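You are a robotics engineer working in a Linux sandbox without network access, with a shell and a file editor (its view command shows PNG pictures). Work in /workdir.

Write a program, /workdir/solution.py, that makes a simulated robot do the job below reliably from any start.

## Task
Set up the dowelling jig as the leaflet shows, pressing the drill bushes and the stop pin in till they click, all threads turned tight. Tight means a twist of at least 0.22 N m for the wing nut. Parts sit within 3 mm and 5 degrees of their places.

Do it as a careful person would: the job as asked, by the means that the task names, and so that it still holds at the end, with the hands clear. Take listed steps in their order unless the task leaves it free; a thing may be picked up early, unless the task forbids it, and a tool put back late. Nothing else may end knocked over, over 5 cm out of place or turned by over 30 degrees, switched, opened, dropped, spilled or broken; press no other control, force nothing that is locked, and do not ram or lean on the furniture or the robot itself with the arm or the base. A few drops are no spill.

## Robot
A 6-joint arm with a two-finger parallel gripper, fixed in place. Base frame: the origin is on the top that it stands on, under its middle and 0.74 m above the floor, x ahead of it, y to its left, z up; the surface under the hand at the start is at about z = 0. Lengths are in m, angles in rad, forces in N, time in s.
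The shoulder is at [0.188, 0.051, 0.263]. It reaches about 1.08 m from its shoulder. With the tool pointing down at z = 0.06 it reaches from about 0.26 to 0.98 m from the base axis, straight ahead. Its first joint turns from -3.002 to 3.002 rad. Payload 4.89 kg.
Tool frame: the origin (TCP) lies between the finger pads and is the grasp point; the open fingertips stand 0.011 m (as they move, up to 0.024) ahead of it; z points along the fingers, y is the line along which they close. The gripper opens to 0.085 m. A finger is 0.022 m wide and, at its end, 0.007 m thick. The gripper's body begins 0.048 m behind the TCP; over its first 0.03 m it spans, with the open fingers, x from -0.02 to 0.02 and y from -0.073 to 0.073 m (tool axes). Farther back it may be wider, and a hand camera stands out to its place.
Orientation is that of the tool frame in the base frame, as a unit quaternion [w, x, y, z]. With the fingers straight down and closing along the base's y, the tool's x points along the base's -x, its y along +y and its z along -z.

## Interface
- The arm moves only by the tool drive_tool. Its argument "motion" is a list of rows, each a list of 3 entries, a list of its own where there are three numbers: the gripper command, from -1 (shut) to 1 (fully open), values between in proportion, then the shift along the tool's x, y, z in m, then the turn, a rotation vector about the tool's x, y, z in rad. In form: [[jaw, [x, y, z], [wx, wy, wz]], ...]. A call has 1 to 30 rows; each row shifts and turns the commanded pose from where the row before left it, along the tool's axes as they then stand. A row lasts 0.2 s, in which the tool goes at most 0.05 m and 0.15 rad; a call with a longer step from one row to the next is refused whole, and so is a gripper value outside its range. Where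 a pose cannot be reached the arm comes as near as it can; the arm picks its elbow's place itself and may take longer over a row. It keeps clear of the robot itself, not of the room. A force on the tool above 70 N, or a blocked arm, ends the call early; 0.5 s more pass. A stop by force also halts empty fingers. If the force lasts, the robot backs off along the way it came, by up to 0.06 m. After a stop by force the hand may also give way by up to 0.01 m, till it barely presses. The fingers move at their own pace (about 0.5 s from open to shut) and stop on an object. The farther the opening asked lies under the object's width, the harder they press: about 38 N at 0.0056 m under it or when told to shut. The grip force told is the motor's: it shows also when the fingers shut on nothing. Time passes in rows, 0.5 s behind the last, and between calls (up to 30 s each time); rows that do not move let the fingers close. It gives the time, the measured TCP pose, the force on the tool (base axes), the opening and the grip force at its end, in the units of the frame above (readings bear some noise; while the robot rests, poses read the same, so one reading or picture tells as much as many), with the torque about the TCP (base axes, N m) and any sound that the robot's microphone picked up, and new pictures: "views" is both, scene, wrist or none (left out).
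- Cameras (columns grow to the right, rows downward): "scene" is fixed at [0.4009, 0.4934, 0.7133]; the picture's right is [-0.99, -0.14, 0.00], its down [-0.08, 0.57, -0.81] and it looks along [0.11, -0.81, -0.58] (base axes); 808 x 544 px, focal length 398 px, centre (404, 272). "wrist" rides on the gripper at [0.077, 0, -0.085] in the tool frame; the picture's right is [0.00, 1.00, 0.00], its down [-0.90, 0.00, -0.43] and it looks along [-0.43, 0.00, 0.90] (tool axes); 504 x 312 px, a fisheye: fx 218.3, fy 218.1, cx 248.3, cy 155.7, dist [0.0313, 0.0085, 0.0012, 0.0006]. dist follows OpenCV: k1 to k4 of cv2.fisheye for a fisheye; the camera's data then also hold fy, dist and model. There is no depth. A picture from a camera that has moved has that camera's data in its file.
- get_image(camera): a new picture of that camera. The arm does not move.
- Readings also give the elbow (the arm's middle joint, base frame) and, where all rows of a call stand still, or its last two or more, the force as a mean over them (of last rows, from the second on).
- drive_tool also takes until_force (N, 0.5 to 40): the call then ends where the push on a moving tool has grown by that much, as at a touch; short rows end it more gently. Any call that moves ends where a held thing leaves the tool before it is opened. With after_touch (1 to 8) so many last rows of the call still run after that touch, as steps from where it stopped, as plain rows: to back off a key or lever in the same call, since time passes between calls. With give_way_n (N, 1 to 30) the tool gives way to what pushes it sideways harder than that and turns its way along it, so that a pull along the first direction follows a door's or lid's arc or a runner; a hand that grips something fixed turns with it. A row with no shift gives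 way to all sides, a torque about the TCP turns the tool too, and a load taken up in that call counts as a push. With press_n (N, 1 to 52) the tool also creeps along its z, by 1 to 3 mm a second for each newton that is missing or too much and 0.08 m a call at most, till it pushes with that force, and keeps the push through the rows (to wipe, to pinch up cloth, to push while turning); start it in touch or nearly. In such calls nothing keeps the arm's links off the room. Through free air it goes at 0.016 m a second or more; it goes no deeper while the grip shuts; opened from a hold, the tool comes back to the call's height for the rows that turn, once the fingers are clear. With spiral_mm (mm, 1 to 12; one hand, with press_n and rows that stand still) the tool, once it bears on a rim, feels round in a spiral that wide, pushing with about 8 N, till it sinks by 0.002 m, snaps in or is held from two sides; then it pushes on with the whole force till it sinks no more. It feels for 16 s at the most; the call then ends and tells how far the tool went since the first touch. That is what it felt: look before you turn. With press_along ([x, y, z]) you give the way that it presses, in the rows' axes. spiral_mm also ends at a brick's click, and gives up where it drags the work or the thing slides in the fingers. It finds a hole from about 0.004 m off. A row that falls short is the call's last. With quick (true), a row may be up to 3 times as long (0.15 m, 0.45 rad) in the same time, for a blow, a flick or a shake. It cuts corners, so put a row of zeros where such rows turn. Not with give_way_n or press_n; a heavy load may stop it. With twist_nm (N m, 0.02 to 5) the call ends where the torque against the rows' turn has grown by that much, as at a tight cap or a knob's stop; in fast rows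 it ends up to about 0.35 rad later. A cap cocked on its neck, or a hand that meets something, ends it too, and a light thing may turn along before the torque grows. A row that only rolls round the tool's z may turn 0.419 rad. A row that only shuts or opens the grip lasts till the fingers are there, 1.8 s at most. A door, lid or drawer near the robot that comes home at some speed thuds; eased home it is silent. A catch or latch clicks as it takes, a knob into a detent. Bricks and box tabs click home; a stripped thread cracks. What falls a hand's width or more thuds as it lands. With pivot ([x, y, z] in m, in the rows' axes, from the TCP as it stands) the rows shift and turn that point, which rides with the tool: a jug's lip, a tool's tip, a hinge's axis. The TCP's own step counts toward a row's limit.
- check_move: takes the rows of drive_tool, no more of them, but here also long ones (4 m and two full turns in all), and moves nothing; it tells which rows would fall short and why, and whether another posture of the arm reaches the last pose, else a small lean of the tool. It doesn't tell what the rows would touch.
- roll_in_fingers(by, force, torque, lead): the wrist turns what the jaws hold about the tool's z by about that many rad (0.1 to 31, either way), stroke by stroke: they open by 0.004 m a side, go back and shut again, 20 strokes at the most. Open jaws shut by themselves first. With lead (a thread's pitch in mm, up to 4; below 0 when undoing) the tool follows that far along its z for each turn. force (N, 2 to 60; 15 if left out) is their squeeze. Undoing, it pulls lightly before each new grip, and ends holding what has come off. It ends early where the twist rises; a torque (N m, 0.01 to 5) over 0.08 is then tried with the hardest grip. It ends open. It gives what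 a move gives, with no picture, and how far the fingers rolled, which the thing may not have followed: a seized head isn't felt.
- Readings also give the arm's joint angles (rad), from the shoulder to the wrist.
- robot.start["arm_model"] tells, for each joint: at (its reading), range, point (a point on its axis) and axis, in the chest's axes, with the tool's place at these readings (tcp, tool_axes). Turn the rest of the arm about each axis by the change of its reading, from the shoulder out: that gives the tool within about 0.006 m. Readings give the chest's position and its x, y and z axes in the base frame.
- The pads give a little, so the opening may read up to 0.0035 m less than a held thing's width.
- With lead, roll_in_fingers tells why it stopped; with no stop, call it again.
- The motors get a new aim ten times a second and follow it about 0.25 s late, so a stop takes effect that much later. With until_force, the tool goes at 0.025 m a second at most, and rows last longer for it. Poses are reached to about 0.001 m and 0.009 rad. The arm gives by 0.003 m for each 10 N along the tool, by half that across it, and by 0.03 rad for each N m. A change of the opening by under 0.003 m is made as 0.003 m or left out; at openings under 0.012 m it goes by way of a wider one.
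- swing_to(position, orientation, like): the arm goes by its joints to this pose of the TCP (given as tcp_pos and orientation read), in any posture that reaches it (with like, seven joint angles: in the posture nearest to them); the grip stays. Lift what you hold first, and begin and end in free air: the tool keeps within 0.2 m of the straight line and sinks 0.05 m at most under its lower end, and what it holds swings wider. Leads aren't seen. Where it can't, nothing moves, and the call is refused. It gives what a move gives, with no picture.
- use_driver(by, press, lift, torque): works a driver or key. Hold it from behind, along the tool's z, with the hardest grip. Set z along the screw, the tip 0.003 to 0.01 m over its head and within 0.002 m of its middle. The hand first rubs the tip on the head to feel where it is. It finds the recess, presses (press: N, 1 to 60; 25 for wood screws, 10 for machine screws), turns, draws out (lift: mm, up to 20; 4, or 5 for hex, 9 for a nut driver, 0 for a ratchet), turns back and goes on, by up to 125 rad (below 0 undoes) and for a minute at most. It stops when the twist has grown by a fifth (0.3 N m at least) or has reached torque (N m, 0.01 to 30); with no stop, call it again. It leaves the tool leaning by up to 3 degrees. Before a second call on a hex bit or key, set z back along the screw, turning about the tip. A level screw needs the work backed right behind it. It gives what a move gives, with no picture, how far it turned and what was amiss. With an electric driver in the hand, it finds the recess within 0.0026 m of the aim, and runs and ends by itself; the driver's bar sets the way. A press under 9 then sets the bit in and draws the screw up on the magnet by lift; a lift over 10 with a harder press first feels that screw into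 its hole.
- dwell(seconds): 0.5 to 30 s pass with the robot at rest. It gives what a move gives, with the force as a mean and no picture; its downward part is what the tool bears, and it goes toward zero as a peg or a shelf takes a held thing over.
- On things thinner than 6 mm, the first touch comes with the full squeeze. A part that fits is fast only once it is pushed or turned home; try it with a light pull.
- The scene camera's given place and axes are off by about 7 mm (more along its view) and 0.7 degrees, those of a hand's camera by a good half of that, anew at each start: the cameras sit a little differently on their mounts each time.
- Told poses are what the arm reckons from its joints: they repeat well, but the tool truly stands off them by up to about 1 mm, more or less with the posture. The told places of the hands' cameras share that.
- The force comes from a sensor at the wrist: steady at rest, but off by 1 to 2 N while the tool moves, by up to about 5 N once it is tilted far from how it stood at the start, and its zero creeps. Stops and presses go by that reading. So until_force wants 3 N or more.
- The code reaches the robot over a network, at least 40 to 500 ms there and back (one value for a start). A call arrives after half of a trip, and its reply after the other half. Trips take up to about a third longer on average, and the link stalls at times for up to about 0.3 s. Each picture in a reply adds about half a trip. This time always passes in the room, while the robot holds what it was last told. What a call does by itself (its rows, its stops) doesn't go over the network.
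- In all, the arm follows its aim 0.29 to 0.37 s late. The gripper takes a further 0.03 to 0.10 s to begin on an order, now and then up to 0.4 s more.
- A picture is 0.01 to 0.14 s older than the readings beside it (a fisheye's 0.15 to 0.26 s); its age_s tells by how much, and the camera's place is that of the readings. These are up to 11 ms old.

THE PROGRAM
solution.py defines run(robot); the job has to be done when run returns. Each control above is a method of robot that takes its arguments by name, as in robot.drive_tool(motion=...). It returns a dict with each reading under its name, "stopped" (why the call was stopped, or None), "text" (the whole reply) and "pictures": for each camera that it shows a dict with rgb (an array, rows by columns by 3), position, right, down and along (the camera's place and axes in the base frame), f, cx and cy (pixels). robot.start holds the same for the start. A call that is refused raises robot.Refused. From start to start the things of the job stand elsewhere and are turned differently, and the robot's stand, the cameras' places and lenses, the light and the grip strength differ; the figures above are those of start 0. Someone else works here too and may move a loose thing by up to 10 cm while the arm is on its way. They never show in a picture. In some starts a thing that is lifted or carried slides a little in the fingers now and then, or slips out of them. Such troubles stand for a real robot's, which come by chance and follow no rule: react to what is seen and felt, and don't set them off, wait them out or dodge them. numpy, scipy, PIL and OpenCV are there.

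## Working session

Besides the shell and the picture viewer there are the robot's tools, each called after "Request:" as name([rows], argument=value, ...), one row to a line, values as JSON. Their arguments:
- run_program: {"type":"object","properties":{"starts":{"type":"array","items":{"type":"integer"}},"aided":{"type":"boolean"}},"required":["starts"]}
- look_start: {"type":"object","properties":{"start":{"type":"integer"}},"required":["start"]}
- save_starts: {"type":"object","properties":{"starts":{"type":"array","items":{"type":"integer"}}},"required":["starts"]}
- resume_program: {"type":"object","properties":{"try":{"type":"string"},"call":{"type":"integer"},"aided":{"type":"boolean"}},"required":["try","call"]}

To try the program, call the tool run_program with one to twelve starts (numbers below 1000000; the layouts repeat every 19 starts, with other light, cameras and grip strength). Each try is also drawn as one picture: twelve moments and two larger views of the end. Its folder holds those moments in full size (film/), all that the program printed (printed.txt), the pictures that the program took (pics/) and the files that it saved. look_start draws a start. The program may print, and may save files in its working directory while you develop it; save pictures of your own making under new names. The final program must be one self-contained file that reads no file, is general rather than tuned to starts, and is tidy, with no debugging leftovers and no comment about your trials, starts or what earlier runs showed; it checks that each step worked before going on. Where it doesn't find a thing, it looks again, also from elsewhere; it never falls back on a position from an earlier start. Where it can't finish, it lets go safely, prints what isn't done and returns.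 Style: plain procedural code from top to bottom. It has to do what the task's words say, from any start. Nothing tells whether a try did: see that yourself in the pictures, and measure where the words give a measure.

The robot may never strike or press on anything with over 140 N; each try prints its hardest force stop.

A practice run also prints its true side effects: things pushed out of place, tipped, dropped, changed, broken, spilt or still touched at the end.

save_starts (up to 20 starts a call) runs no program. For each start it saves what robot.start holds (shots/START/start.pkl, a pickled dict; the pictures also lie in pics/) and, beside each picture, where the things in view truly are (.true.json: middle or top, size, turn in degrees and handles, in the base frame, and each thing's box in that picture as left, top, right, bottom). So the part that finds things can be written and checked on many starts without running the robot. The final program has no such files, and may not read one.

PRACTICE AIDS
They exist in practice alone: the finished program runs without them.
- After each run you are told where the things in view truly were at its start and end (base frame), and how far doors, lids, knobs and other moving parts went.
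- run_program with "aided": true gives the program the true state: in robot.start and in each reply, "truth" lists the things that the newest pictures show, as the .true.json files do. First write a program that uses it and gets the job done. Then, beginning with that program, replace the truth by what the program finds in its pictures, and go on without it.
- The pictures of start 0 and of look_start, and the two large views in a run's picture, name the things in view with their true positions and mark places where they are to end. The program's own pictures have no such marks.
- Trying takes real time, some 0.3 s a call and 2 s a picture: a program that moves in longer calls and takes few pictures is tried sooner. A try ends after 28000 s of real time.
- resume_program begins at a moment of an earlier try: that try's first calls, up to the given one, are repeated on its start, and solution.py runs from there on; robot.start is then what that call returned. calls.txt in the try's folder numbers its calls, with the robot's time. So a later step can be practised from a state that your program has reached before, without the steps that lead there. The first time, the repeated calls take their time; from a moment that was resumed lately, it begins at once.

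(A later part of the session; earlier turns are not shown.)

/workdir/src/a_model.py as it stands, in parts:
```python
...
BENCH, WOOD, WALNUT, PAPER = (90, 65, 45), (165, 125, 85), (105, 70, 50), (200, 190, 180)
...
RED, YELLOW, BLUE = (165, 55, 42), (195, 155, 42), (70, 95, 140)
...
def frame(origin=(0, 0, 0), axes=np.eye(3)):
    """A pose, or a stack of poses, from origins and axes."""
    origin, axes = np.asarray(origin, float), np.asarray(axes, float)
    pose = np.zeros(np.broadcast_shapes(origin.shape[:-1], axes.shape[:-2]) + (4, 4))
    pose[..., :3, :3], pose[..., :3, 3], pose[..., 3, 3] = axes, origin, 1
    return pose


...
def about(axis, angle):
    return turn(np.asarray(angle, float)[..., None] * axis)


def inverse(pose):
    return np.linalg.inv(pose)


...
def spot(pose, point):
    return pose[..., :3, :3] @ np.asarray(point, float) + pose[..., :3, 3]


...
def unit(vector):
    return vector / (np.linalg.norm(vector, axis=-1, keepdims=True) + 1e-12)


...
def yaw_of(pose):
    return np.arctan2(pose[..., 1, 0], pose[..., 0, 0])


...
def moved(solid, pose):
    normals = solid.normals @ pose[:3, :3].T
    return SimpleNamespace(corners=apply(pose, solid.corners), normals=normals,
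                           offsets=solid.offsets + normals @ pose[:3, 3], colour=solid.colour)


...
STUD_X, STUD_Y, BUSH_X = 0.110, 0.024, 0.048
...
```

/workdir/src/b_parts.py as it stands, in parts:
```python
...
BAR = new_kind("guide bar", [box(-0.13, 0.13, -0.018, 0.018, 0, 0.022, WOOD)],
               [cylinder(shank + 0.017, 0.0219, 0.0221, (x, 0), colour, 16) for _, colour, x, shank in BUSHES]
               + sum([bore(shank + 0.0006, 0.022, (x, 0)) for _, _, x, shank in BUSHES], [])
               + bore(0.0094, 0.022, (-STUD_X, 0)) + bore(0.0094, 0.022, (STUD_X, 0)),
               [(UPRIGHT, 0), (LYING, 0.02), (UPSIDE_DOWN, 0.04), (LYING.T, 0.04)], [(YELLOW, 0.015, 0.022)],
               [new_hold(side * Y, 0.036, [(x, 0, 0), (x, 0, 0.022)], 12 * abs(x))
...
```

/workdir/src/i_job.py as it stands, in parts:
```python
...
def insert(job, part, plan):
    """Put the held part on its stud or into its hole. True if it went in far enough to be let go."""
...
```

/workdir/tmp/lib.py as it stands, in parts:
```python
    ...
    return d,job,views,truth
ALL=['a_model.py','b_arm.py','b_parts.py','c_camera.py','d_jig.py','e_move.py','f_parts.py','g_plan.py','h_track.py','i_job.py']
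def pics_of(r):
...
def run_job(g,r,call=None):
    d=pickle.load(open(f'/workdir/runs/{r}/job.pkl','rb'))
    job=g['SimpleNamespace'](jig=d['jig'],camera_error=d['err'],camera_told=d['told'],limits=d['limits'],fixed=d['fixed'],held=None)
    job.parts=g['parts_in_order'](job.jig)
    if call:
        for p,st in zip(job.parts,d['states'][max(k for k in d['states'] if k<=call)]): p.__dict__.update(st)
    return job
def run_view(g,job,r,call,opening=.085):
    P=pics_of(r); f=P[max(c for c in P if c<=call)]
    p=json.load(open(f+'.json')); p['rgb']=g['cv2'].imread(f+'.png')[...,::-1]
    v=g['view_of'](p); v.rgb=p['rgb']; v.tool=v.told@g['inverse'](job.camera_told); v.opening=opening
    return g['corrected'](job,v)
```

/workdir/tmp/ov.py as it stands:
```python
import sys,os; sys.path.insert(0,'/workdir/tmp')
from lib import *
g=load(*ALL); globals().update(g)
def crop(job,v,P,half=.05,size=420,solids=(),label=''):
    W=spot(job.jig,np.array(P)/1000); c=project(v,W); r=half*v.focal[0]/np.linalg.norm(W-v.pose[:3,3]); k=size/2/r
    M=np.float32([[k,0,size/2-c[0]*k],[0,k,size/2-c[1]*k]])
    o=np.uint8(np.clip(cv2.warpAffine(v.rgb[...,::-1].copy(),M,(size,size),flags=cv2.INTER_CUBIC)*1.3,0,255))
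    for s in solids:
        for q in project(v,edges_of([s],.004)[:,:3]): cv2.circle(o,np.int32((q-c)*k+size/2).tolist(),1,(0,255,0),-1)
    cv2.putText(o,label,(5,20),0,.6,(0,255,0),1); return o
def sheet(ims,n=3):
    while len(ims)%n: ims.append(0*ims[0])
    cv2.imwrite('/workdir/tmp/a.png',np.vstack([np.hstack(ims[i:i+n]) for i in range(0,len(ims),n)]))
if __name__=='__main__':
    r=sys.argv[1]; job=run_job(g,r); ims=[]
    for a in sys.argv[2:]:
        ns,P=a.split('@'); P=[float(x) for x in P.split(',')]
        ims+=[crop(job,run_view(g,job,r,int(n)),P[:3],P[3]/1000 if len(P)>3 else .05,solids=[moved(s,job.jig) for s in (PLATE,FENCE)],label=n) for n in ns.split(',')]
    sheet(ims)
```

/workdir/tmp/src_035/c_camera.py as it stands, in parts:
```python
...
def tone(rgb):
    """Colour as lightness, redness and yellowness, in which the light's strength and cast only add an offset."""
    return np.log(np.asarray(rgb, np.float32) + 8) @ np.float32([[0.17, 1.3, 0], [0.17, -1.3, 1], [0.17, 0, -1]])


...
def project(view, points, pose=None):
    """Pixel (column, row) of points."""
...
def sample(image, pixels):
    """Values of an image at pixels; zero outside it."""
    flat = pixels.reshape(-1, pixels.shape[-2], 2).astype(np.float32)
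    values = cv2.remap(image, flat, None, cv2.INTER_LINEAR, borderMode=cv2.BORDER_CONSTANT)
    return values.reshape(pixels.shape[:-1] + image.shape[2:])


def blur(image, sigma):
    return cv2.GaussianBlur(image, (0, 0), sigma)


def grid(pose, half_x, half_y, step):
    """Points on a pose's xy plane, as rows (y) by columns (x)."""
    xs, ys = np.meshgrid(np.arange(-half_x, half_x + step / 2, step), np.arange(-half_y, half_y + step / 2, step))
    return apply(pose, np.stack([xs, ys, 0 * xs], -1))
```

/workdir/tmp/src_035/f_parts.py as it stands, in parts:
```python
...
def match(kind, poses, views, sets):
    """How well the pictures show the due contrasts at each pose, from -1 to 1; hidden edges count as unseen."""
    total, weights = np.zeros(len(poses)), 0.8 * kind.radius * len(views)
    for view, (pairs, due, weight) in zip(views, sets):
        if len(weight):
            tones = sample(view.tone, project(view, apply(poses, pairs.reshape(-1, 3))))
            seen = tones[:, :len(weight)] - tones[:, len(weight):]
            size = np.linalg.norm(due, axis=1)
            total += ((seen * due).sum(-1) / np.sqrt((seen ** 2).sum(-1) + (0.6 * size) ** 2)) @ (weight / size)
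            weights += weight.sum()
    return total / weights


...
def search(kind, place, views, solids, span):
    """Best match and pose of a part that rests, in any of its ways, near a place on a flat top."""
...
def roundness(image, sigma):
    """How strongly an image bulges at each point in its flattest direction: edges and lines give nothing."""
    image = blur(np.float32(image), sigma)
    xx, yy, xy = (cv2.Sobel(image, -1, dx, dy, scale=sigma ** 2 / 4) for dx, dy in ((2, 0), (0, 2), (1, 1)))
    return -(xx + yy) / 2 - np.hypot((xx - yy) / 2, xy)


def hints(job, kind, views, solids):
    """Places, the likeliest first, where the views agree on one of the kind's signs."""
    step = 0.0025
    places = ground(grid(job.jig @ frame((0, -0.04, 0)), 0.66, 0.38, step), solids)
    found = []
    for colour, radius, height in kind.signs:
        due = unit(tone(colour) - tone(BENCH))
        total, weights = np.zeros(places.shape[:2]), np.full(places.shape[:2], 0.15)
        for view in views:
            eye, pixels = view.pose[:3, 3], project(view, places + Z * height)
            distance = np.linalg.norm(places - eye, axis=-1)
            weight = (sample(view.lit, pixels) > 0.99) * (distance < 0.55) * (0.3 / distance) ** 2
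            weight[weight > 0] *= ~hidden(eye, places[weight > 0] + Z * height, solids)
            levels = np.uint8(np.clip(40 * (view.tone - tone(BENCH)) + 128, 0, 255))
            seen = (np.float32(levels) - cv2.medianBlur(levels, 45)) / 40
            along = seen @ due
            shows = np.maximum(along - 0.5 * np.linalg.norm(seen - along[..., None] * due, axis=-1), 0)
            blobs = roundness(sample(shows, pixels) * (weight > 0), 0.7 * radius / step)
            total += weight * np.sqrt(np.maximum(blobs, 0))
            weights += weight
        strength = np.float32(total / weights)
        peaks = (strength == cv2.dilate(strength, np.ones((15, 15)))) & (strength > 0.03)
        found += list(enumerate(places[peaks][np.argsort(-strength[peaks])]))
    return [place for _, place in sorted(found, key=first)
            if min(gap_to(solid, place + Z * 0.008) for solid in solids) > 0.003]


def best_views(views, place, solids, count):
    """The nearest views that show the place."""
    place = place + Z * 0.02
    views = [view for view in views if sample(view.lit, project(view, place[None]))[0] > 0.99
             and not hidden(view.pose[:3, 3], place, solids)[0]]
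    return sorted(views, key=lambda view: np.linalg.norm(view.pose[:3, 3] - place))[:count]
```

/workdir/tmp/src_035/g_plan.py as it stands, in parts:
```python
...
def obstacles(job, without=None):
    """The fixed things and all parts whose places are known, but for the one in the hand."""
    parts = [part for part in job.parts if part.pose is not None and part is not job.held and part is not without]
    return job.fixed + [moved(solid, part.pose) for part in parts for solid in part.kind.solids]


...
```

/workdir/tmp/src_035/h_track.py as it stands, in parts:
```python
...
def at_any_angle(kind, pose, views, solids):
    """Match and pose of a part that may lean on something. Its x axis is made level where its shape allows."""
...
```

View /workdir/tmp/a.png

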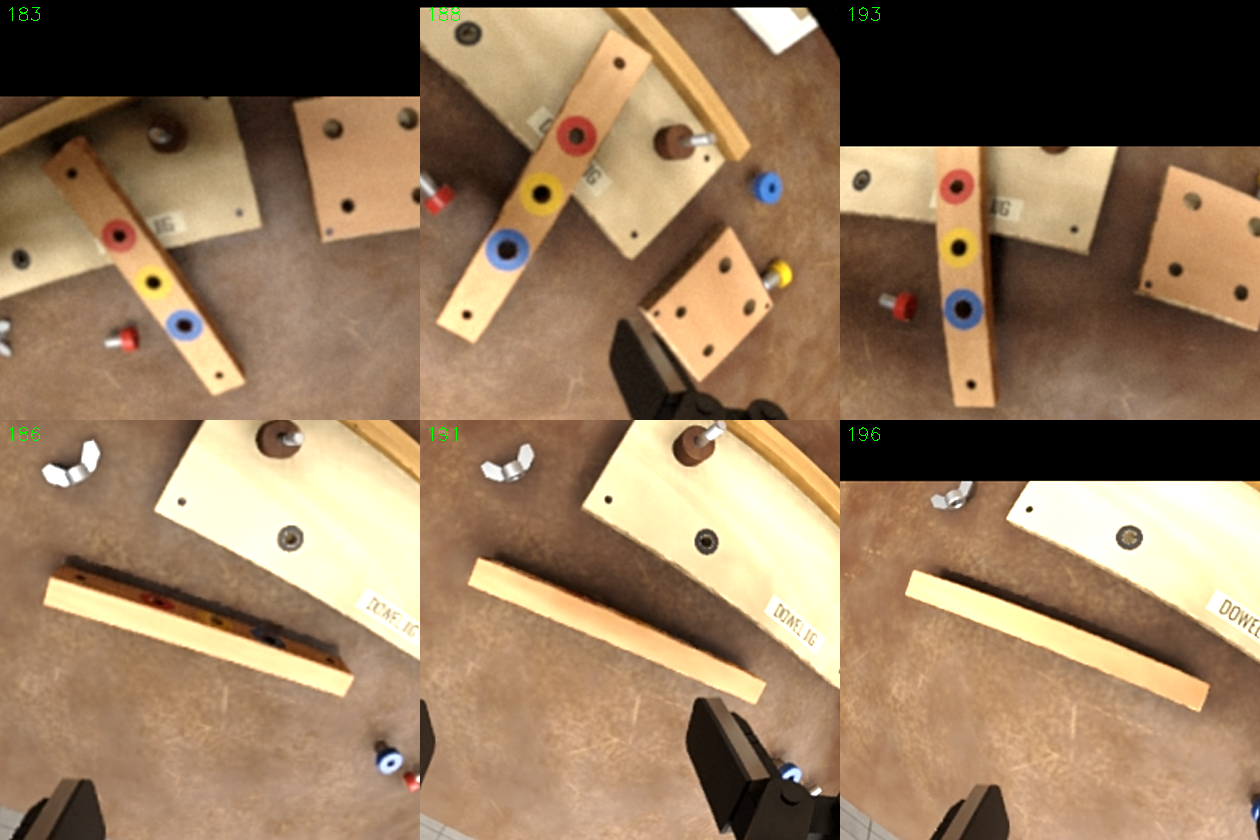

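```bash
cd /workdir && python3 - <<'E'
def sub(f,a,b,n=1):
    s=open('src/'+f).read(); assert s.count(a)==n,(f,a,s.count(a)); open('src/'+f,'w').write(s.replace(a,b))
sub('f_parts.py','''def hints(job, kind, views, solids):''','''def showing(view, colour):
    """How much each pixel stands out from its surroundings toward that colour."""
    due = unit(tone(colour) - tone(BENCH))
    levels = np.uint8(np.clip(40 * (view.tone - tone(BENCH)) + 128, 0, 255))
    seen = (np.float32(levels) - cv2.medianBlur(levels, 45)) / 40
    along = seen @ due
    return np.maximum(along - 0.5 * np.linalg.norm(seen - along[..., None] * due, axis=-1), 0)


def hints(job, kind, views, solids):''')
sub('f_parts.py','''        due = unit(tone(colour) - tone(BENCH))
        total, weights''','''        total, weights''')
sub('f_parts.py','''            levels = np.uint8(np.clip(40 * (view.tone - tone(BENCH)) + 128, 0, 255))
            seen = (np.float32(levels) - cv2.medianBlur(levels, 45)) / 40
            along = seen @ due
            shows = np.maximum(along - 0.5 * np.linalg.norm(seen - along[..., None] * due, axis=-1), 0)
            blobs = roundness(sample(shows, pixels) * (weight > 0), 0.7 * radius / step)
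''','''            blobs = roundness(sample(showing(view, colour), pixels) * (weight > 0), 0.7 * radius / step)
''')
sub('f_parts.py','''def best_views(views, place, solids, count):''','''def by_rings(place, views):
    """Poses of the guide bar over a place, at several rolls, that put its painted rings where those colours show."""
    def strength(colour, points):
        return np.prod([sample(blur(showing(view, colour), 7), project(view, points)) for view in views], 0).ravel()

    points = grid(frame(place * (1, 1, 0)), 0.03, 0.03, 0.001).reshape(-1, 1, 3) + np.arange(100)[:, None] * Z / 1000
    middle = points.reshape(-1, 3)[strength(YELLOW, points).argmax()]
    axes = about(Z, np.radians(np.arange(360)))[:, None] @ about(Y, np.radians(np.arange(-25, 26)))
    along = BUSH_X * axes[..., 0]
    best = axes.reshape(-1, 3, 3)[(strength(RED, middle - along) * strength(BLUE, middle + along)).argmax()]
    return frame(middle, best @ about(X, np.linspace(-0.9, 0.9, 7))) @ frame(-Z * BAR.height)


def best_views(views, place, solids, count):''')
E
cat > tmp/t_b.py <<'E'
import sys; sys.path.insert(0,'tmp')
from ov import *
np.set_printoptions(precision=2,suppress=True,linewidth=200)
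ims=[]
r='037_start2292'; job=run_job(g,r,183); part=job.parts[2]; part.in_hand=np.eye(4); part.pose=None; solids=obstacles(job,part)
def J(p): return spot(inverse(job.jig),spot(p,part.kind.middle))*1000, np.degrees(np.arcsin(p[2,:2])), np.degrees(yaw_of(p))
views=[run_view(g,job,r,c) for c in (188,193,198)]
hs=hints(job,BAR,views,solids)[:3]; print([spot(inverse(job.jig),h)*1000 for h in hs])
for h in hs:
    t=time.time(); ps=by_rings(h,views); print('rings',J(ps[3]),time.time()-t)
    f=[at_any_angle(BAR,p,views,solids) for p in ps]; print([round(x[0],2) for x in f],time.time()-t); s,p=max(f,key=first)
    if s>.15: print(J(p)); ims+=[crop(job,v,J(p)[0],.17,420,[moved(x,p) for x in BAR.looks]) for v in views]
r='036_start2296'; job=run_job(g,r,186); part=job.parts[2]; part.in_hand=np.eye(4); part.pose=None; solids=obstacles(job,part)
views=[run_view(g,job,r,c) for c in (246,251,256)]
for span in (.006,.012,.018):
    t=time.time(); s,p=search(BAR,spot(job.jig,(-.076,-.120,0)),views,solids,span); print(span,s,J(p),time.time()-t)
ims+=[crop(job,v,J(p)[0],.17,420,[moved(x,p) for x in BAR.looks]) for v in views]
sheet(ims)
E
python3 tmp/t_b.py
```

```text
[array([ 60. , -82.5,   0. ]), array([142.5,  62.5,  38. ]), array([407.5,  -7.5,   0. ])]
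rings (array([ 63.27, -82.29,  28.04]), array([-5., -0.]), np.float64(-118.99999999999997)) 0.3858973979949951
[np.float64(0.27), np.float64(0.35), np.float64(0.41), np.float64(0.39), np.float64(0.41), np.float64(0.34), np.float64(0.25)] 6.9963836669921875
(array([ 66.33, -82.8 ,  27.85]), array([-6.54, 12.43]), np.float64(-119.1881084555263))
rings (array([143.84,  23.76,  -9.97]), array([-25.,  -0.]), np.float64(-19.999999999999996)) 0.24827075004577637
[np.float64(-0.01), np.float64(-0.01), np.float64(-0.0), np.float64(-0.01), np.float64(-0.0), np.float64(-0.01), np.float64(-0.0)] 3.4159185886383057
rings (array([425.67,  17.81, -10.92]), array([ 7., -0.]), np.float64(57.0)) 0.26225757598876953
[np.float64(-0.03), np.float64(-0.02), np.float64(-0.02), np.float64(-0.01), np.float64(-0.01), np.float64(-0.01), np.float64(-0.01)] 3.3720366954803467
0.006 0.2855643913250086 (array([ -76.28, -130.05,   18.  ]), array([  0., -90.]), np.float64(-172.91845517035281)) 7.650007724761963
0.012 0.28561500574792276 (array([ -76.32, -130.05,   18.  ]), array([  0., -90.]), np.float64(-172.9059324346573)) 10.2673978805542
0.018 0.2855768371459681 (array([ -76.3 , -130.04,   18.  ]), array([  0., -90.]), np.float64(-172.9152946386443)) 16.32093572616577
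```

View /workdir/tmp/a.png

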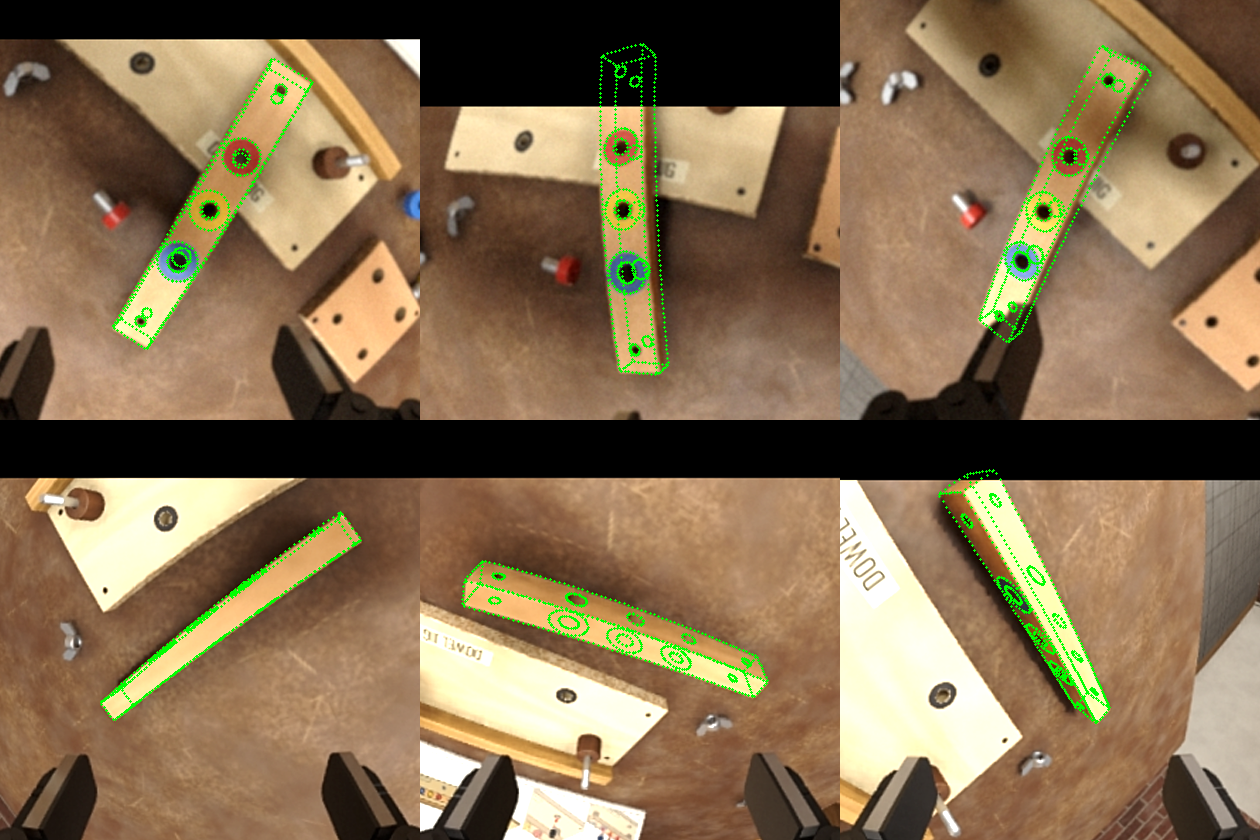

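```bash
cd /workdir && ls && wc -l src/* && cat build.sh mkres.py tmp/x2.py
```

```text
build.sh
mkres.py
pics
pl.sh
runs
shots
solution.py
src
start0
tmp
src/f_parts.py: contour matcher (search/refine/hints) works offline on all 19 layouts (tmp/t_fit.py, t_sur.py); false nuts at leaflet corners.
Build: ./build.sh dev (adds tmp/dev.py logging harness) / ./build.sh (final). src: a_model b_arm b_parts c_camera e_move d_jig f_parts g_plan h_track i_job
Nut set down lying rolls onto one wing (21 deg); disturbed nut tips to 122 deg. -> stage nuts upright. tmp/crop.py RUN n,n@x,y,z crops wrist pics (jig mm).
python3 mkres.py RUN@CALL ... [extra.py] builds a resume version (states saved at each locate)
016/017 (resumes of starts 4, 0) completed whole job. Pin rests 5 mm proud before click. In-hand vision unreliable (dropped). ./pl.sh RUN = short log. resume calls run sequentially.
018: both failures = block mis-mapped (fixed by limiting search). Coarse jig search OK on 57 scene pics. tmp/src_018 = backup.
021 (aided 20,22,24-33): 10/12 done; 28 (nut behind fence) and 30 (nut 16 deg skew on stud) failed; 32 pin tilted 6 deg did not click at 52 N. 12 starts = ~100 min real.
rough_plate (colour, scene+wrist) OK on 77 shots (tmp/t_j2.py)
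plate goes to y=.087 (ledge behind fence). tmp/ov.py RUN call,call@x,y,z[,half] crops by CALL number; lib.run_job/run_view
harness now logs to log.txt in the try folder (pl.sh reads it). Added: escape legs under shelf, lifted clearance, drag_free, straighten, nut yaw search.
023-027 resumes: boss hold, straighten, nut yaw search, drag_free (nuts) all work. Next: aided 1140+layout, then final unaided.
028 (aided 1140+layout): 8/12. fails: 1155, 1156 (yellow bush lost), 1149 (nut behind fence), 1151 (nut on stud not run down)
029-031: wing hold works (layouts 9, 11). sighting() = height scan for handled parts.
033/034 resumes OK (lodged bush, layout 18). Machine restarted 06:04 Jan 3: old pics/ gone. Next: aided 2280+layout
035 (aided 2281,2286,2290-2296): 9/9 done; 2285,2288,2289 'simulator could not run'
036/037: deliberate bar drops (tmp/x2.py; resume 035_start2296@153, 035_start2292@150) not recovered: on its side / aslant. Adding by_rings + topple. Also done: narrow routes, memory, NUT_ROLL .3
  145 src/a_model.py
  118 src/b_arm.py
  131 src/b_parts.py
   47 src/c_camera.py
  175 src/d_jig.py
  214 src/e_move.py
  168 src/f_parts.py
  112 src/g_plan.py
  160 src/h_track.py
  358 src/i_job.py
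 1628 total
#!/bin/sh
cd /workdir
cat src/a_model.py src/b_arm.py src/b_parts.py src/c_camera.py src/e_move.py src/d_jig.py src/f_parts.py src/g_plan.py src/h_track.py src/i_job.py > solution.py
[ "$1" = dev ] && cat tmp/dev.py $2 >> solution.py
python3 -c "exec(compile(open('solution.py').read(),'s','exec'),{})" && wc -l solution.py
import sys,pickle,base64,subprocess
R={}; extra=''
for a in sys.argv[1:]:
    if a.endswith('.py'): extra=open(a).read(); continue
    run,call=a.split('@'); call=int(call)
    d=pickle.load(open(f'/workdir/runs/{run}/job.pkl','rb')); st=d.pop('states',{})
    ks=[k for k in st if k<=call]; d['state']=st[max(ks)] if ks else None; d['call']=call
    t=[float(l.split()[1]) for l in open(f'/workdir/runs/{run}/calls.txt') if l.split()[0]==str(call)][0]
    R[t]=d; print(run,t,'states at',sorted(st))
open('/workdir/tmp/res.py','w').write("import base64 as _b\nRESUME = _pk.loads(_b.b64decode(%r))\n"%base64.b64encode(pickle.dumps(R))+extra)
subprocess.run(['./build.sh','dev','tmp/res.py'])
_DROPS = [0.6, 0.8, 0.9, 1.0, 0.02]
_tr2 = travel
def travel(job, goal):
    if job.held and _DROPS:
        legs = next(clear_routes(job, goal), None)
        if legs is None: return False
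        f = _DROPS.pop(0); poses = np.concatenate(legs); drive(job, poses[:max(1, int(f * len(poses)))])
        _log('LET FALL', f); set_fingers(job, FULL_OPENING); set_fingers(job, 0)
        return False
    return _tr2(job, goal)
def _MAIN(job):
    part = [p for p in job.parts if not p.fitted][0]
    print(place(job, part))
```

```bash
cd /workdir && cat src/f_parts.py src/h_track.py
```

```text
# ---------------------------------------------------------------- finding the loose parts

def in_sight(view, centre, radius, solids):
    """Those solids that may stand before or behind a ball in this view."""
    eye = view.pose[:3, 3]
    ray = eye + np.arange(0, np.linalg.norm(centre - eye) + 0.1, 0.01)[:, None] * unit(centre - eye)
    return [solid for solid in solids + view.hand if gap_to(solid, ray).min() < radius + 0.01]


def probes(kind, pose, view, scene):
    """Pairs of points, in the part's frame, to both sides of each edge that the view shows, and their due contrast."""
    eye, edges = view.pose[:3, 3], kind.edges
    sight = unit(spot(inverse(pose), eye) - edges[:, :3])
    facing = np.einsum("nij,nj->ni", edges[:, 6:12].reshape(-1, 2, 3), sight) > 0
    sharp = (edges[:, 6:9] * edges[:, 9:12]).sum(1) < 0.5
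    shown = (facing[:, 0] != facing[:, 1]) | (facing.all(1) & sharp)
    edges, sight, facing = edges[shown], sight[shown], facing[shown]
    across = np.cross(edges[:, 3:6], sight)
    length = np.minimum(np.linalg.norm(across, axis=1), 0.004)
    across = unit(across) * np.sign((across * (edges[:, 6:9] + edges[:, 9:12])).sum(1))[:, None]
    reach = 1.3 * np.linalg.norm(eye - spot(pose, kind.middle)) / view.focal[0]
    pairs = edges[:, :3] + reach * np.array([-across, across])
    solids = [moved(solid, pose) for solid in kind.looks] + scene
    points = apply(pose, pairs.reshape(-1, 3))
    number, share, normal = (value.reshape((2, -1) + value.shape[1:]) for value in first_hit(eye, points, solids))
    tones = tone([solid.colour for solid in solids] + [BENCH])[number]
    tones[..., 0] -= 0.5 * (1 - np.maximum(normal[..., 2], 0))
    due = tones[0] - tones[1]
    covered = (share < 0.98) & (number != edges[:, 12])
    keep = (number[0] == edges[:, 12]) & ~covered[1] & (sample(view.lit, project(view, points))
                                                       .reshape(2, -1).min(0) > 0.99)
    weight = length * np.minimum(np.linalg.norm(due, axis=1) / 0.4, 1) * keep
    return pairs[:, weight > 0], due[weight > 0], weight[weight > 0]


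def match(kind, poses, views, sets):
    """How well the pictures show the due contrasts at each pose, from -1 to 1; hidden edges count as unseen."""
    total, weights = np.zeros(len(poses)), 0.8 * kind.radius * len(views)
    for view, (pairs, due, weight) in zip(views, sets):
        if len(weight):
            tones = sample(view.tone, project(view, apply(poses, pairs.reshape(-1, 3))))
            seen = tones[:, :len(weight)] - tones[:, len(weight):]
            size = np.linalg.norm(due, axis=1)
            total += ((seen * due).sum(-1) / np.sqrt((seen ** 2).sum(-1) + (0.6 * size) ** 2)) @ (weight / size)
            weights += weight.sum()
    return total / weights


def nudged(pose, centre, moves):
    """The pose after moves (shift and turn about the centre, six numbers each)."""
    return frame(centre + moves[..., :3], turn(moves[..., 3:])) @ shifted(pose, -centre)


def refine(kind, pose, views, solids, freedom):
    """Match and pose after a search along the rows of `freedom`, each a shift and turn of the size expected."""
    scenes = [in_sight(view, spot(pose, kind.middle), kind.radius, solids) for view in views]
    draws = np.random.default_rng(0).normal(size=(8, 40 * len(freedom), len(freedom)))
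    for draw, scale in zip(draws, (1, 0.8, 0.6, 0.45, 0.3, 0.2, 0.14, 0.1)):
        sets = [probes(kind, pose, view, scene) for view, scene in zip(views, scenes)]
        moves = np.vstack([np.zeros(6), scale * draw @ freedom])
        scores = match(kind, nudged(pose, spot(pose, kind.middle), moves), views, sets)
        pose = nudged(pose, spot(pose, kind.middle), moves[np.argsort(-scores)[:4]].mean(0))
    return match(kind, pose[None], views, sets)[0], pose


def on_flat(kind, size):
    """The freedom of a part that rests on a flat top."""
    return np.diag([size, size, 0, 0, 0, size / kind.radius])[[0, 1, 5]]


def in_air(kind, size):
    return np.diag([size] * 3 + [size / kind.radius] * 2 + [size / kind.radius])


def search(kind, place, views, solids, span):
    """Best match and pose of a part that rests, in any of its ways, near a place on a flat top."""
    scenes = [in_sight(view, place, kind.radius + span, solids) for view in views]
    step = 0.007 * min(np.linalg.norm(view.pose[:3, 3] - place) for view in views) + 0.0003
    shifts = grid(np.eye(4), span, span, step).reshape(-1, 3)
    shifts = frame(shifts[np.linalg.norm(shifts, axis=1) <= span + step])
    found = [(0, None)]
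    in_hole = [(frame(-Z * kind.shank), 0)] if kind.shank and place[2] > 0.01 else []
    for resting, doubt in in_hole + kind.rests:
        round_about = abs(resting[2, 2]) > 0.99 and kind not in (NUT, BAR)
        count = 1 if round_about else 96 if kind is BAR else 20
        best = []
        for yaw in np.arange(count) * 2 * np.pi / count:
            pose = frame(place, about(Z, yaw)) @ resting
            sets = [probes(kind, pose, view, scene) for view, scene in zip(views, scenes)]
            scores = match(kind, shifts @ pose, views, sets)
            best.append((scores.max(), shifts[scores.argmax()] @ pose))
        score, pose = refine(kind, max(best, key=first)[1], views, solids, on_flat(kind, step))
        body = apply(pose, kind.hull)
        if min(gap_to(solid, body[body[:, 2] > place[2] + 0.003]).min() for solid in solids) > -0.004:
            found.append((score - doubt, pose))
    return max(found, key=first)


def ground(points, solids):
    """The points lowered onto the low solid or the bench beneath them."""
    heights = np.zeros(points.shape[:-1])
    for solid in solids:
        top = solid.corners[:, 2].max()
        if top < 0.07 and np.ptp(solid.corners[:, :2], axis=0).max() > 0.1:
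            under = gap_to(solid, points * (1, 1, 0) + Z * (top - 0.003)) < 0
            heights[under] = np.maximum(heights[under], top)
    return points * (1, 1, 0) + heights[..., None] * Z


def roundness(image, sigma):
    """How strongly an image bulges at each point in its flattest direction: edges and lines give nothing."""
    image = blur(np.float32(image), sigma)
    xx, yy, xy = (cv2.Sobel(image, -1, dx, dy, scale=sigma ** 2 / 4) for dx, dy in ((2, 0), (0, 2), (1, 1)))
    return -(xx + yy) / 2 - np.hypot((xx - yy) / 2, xy)


def showing(view, colour):
    """How much each pixel stands out from its surroundings toward that colour."""
    due = unit(tone(colour) - tone(BENCH))
    levels = np.uint8(np.clip(40 * (view.tone - tone(BENCH)) + 128, 0, 255))
    seen = (np.float32(levels) - cv2.medianBlur(levels, 45)) / 40
    along = seen @ due
    return np.maximum(along - 0.5 * np.linalg.norm(seen - along[..., None] * due, axis=-1), 0)


def hints(job, kind, views, solids):
    """Places, the likeliest first, where the views agree on one of the kind's signs."""
    step = 0.0025
    places = ground(grid(job.jig @ frame((0, -0.04, 0)), 0.66, 0.38, step), solids)
    found = []
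    for colour, radius, height in kind.signs:
        total, weights = np.zeros(places.shape[:2]), np.full(places.shape[:2], 0.15)
        for view in views:
            eye, pixels = view.pose[:3, 3], project(view, places + Z * height)
            distance = np.linalg.norm(places - eye, axis=-1)
            weight = (sample(view.lit, pixels) > 0.99) * (distance < 0.55) * (0.3 / distance) ** 2
            weight[weight > 0] *= ~hidden(eye, places[weight > 0] + Z * height, solids)
            blobs = roundness(sample(showing(view, colour), pixels) * (weight > 0), 0.7 * radius / step)
            total += weight * np.sqrt(np.maximum(blobs, 0))
            weights += weight
        strength = np.float32(total / weights)
        peaks = (strength == cv2.dilate(strength, np.ones((15, 15)))) & (strength > 0.03)
        found += list(enumerate(places[peaks][np.argsort(-strength[peaks])]))
    return [place for _, place in sorted(found, key=first)
            if min(gap_to(solid, place + Z * 0.008) for solid in solids) > 0.003]


def by_rings(place, views):
    """Poses of the guide bar over a place, at several rolls, that put its painted rings where those colours show."""
    def strength(colour, points):
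        return np.prod([sample(blur(showing(view, colour), 7), project(view, points)) for view in views], 0).ravel()

    points = grid(frame(place * (1, 1, 0)), 0.03, 0.03, 0.001).reshape(-1, 1, 3) + np.arange(100)[:, None] * Z / 1000
    middle = points.reshape(-1, 3)[strength(YELLOW, points).argmax()]
    axes = about(Z, np.radians(np.arange(360)))[:, None] @ about(Y, np.radians(np.arange(-25, 26)))
    along = BUSH_X * axes[..., 0]
    best = axes.reshape(-1, 3, 3)[(strength(RED, middle - along) * strength(BLUE, middle + along)).argmax()]
    return frame(middle, best @ about(X, np.linspace(-0.9, 0.9, 7))) @ frame(-Z * BAR.height)


def best_views(views, place, solids, count):
    """The nearest views that show the place."""
    place = place + Z * 0.02
    views = [view for view in views if sample(view.lit, project(view, place[None]))[0] > 0.99
             and not hidden(view.pose[:3, 3], place, solids)[0]]
    return sorted(views, key=lambda view: np.linalg.norm(view.pose[:3, 3] - place))[:count]


# ---------------------------------------------------------------- keeping track of the parts

FAINT, DOUBTFUL, SURE = 0.24, 0.28, 0.36
AROUND = [(-0.07, -0.04, 0), (0.07, -0.04, 0), (0, 0.07, 0)]
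SURVEYS = [(0.34, [(-0.39, -0.2), (-0.39, 0.1), (-0.13, 0.11), (-0.13, -0.2), (0.13, -0.2), (0.13, 0.11),
                   (0.39, 0.1), (0.39, -0.2)]),
           (0.26, [(x, y) for x in (0.52, 0.26, 0, -0.26, -0.52) for y in (-0.27, -0.06, 0.12)])]


def middle_of(part):
    return spot(part.pose, part.kind.middle)


def survey(job, distance, places):
    """Pictures from above of places on the bench."""
    views = [look(job, place + Z * 0.015, distance) for place in ground(np.array(places), job.fixed)]
    return [view for view in views if view]


def bench_survey(job, number):
    distance, places = SURVEYS[number]
    return survey(job, distance, [spot(job.jig, (x, y, 0)) for x, y in places])


def at_any_angle(kind, pose, views, solids):
    """Match and pose of a part that may lean on something. Its x axis is made level where its shape allows."""
    for size in (0.005, 0.002):
        score, pose = refine(kind, pose, views, solids, in_air(kind, size))
    if min(gap_to(solid, spot(pose, kind.middle)) for solid in solids) < -0.005:
        return 0, None
    if len(kind.alike) > 2:
        pose = pose @ frame(axes=about(Z, np.arctan2(-pose[2, 0], pose[2, 1])))
    return score - 0.04, pose


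def sighting(part, place, views, solids, span):
    """Best match and pose of the part near a place. Once handled, it may have lodged at any height in the jig."""
    found = search(part.kind, place, views, solids, span)
    if found[0] < SURE and part.in_hand is not None and place[2] > 0.01:
        _, pose = max((search(part.kind, np.r_[place[:2], height], views, solids, span)
                       for height in np.linspace(PLATE_TOP, BAR_TOP, 7)), key=first)
        if pose is not None:
            found = max(found, at_any_angle(part.kind, pose, views, solids), key=first)
    return found


def candidates(job, part, views):
    """Poses, the likeliest first, where these views may show the part."""
    kind, solids, found = part.kind, obstacles(job, part), []
    for place in hints(job, kind, views, solids)[:3 if kind is BAR else 7 * len(kind.signs) + 2]:
        near = best_views(views, place, solids, 3)
        if near:
            found.append(sighting(part, place, near, solids, 0.008 if kind is BAR else 0.018))
            if found[-1][0] > 0.5:
                break
    return [pose for score, pose in sorted(found, key=first, reverse=True) if score > FAINT]


def close_look(job, part, place, views, along=None):
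    """One more picture of a place: slanted so that the hand's shadow falls aside, or low along a level line."""
    toward = unit((job.tool[:3, 3] - place) * (1, 1, 0) + 0.001 * X)
    aside = 0.45 * toward if along is None else np.copysign(0.9, along @ toward) * along
    view = look(job, place, 0.25 if part.kind is BAR else 0.18, Z + aside, unlike=views)
    return views + [view] if view else views


def inspect(job, part, pose):
    """Match, pose and pictures from close looks where the part is thought to be.

    A part that seems to lie aslant gets a further look from the side.
    """
    kind, solids, views, along = part.kind, obstacles(job, part), [], None
    middle = spot(pose, kind.middle)
    place = ground(middle, solids)
    for count in (1, 2, 3):
        views = close_look(job, part, np.maximum(middle, place + Z * 0.012), views, along)
        score, found = sighting(part, place, views, solids, 0.006 if kind is BAR else 0.012) if views else (0, None)
        if views and count > 1 and score < SURE:
            score, found = max((score, found), at_any_angle(kind, pose if found is None else found, views, solids),
                               key=first)
        if score < min(0.1 * count, FAINT):
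            return 0, None, []
        if count > 1 and np.abs(found[2, :3]).max() < 0.999:
            along = found[:3, np.abs(found[2, :3]).argmin()]
        elif count > 1 and score > SURE:
            break
    return score, found, views


def likely_poses(job, part, last):
    """Where to look for a part: where it was, then near there, then all over the bench."""
    if last is not None:
        yield last
        part.pose = None
        near = apply(frame(spot(last, part.kind.middle), job.jig[:3, :3]), AROUND)
        yield from candidates(job, part, survey(job, 0.27, near))[:3]
    for number in range(len(SURVEYS)):
        yield from candidates(job, part, bench_survey(job, number))[:3]


def locate(job, part):
    """Find the part and measure its pose; one left in its hole is felt for later. False if it shows nowhere."""
    if part.pose is not None and part.in_hand is not None:
        near_seat = np.linalg.norm((middle_of(part) - part.seat[:3, 3])[:2]) < 0.02
        if on_seat(part) if part.kind.shank else near_seat and measure_on_seat(job, part):
            return True
    best = DOUBTFUL, None, []
    for pose in likely_poses(job, part, part.pose):
        best = max(best, inspect(job, part, pose), key=first)
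        if best[0] > SURE:
            break
    _, part.pose, part.views = best
    return part.pose is not None


def check_neighbours(job, part):
    """Find again any loose part near this one that the last pictures no longer show in its place."""
    for other in job.parts:
        if other is not part and not other.fitted and other.pose is not None:
            solids = obstacles(job, other)
            views = best_views(part.views, middle_of(other), solids, 3)
            if views and np.linalg.norm(middle_of(other) - middle_of(part)) < 0.15 + other.kind.radius:
                if refine(other.kind, other.pose, views, solids, on_flat(other.kind, 0.001))[0] < FAINT:
                    locate(job, other)


def map_parts(job):
    """Give every part a first pose, so that the hand can keep clear of them all."""
    views = list(job.views) + bench_survey(job, 0)
    order = [BAR] + BUSH_KINDS + [NUT, PIN, RISER]
    for part in sorted(job.parts, key=lambda part: [kind is part.kind for kind in order].index(True)):
        part.pose = next(iter(candidates(job, part, views)), None)
    for part in job.parts:
        if part.pose is None:
            locate(job, part)


def on_seat(part):
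    """Whether the part's known pose is on its stud or in its hole."""
    off = inverse(part.seat) @ part.pose @ part.kind.alike
    near = (np.hypot(off[:, 0, 3], off[:, 1, 3]) < 0.004) & (off[:, 2, 3] < 0.012) & (off[:, 2, 2] > 0.98)
    return bool((near & (off[:, 0, 0] > 0.99)).any() if part.kind is BAR else near.any())


def measure_on_seat(job, part):
    """Whether the part shows on its stud; its pose then has the height and turn that it shows."""
    kind, solids, views = part.kind, obstacles(job, part), [snap(job)]
    freedom = np.diag([0.0004, 0.0004, 0.002, 0, 0, 0.15 if kind is NUT else 0.002])[[0, 1, 2, 5]]
    guesses = [part.seat @ frame(Z * height, about(Z, yaw)) for height in (0, 0.006, 0.012)
               for yaw in np.arange(8 if kind is NUT else 1) * np.pi / 8]
    for count in (1, 2, 3):
        score, pose = max((refine(kind, guess, views, solids, freedom) for guess in guesses), key=first)
        if score > (SURE if count == 1 else FAINT):
            part.pose, part.views = pose, views
            return True
        if count < 3:
            views = close_look(job, part, spot(part.seat, Z * (kind.height + 0.008)), views)
    return False
```

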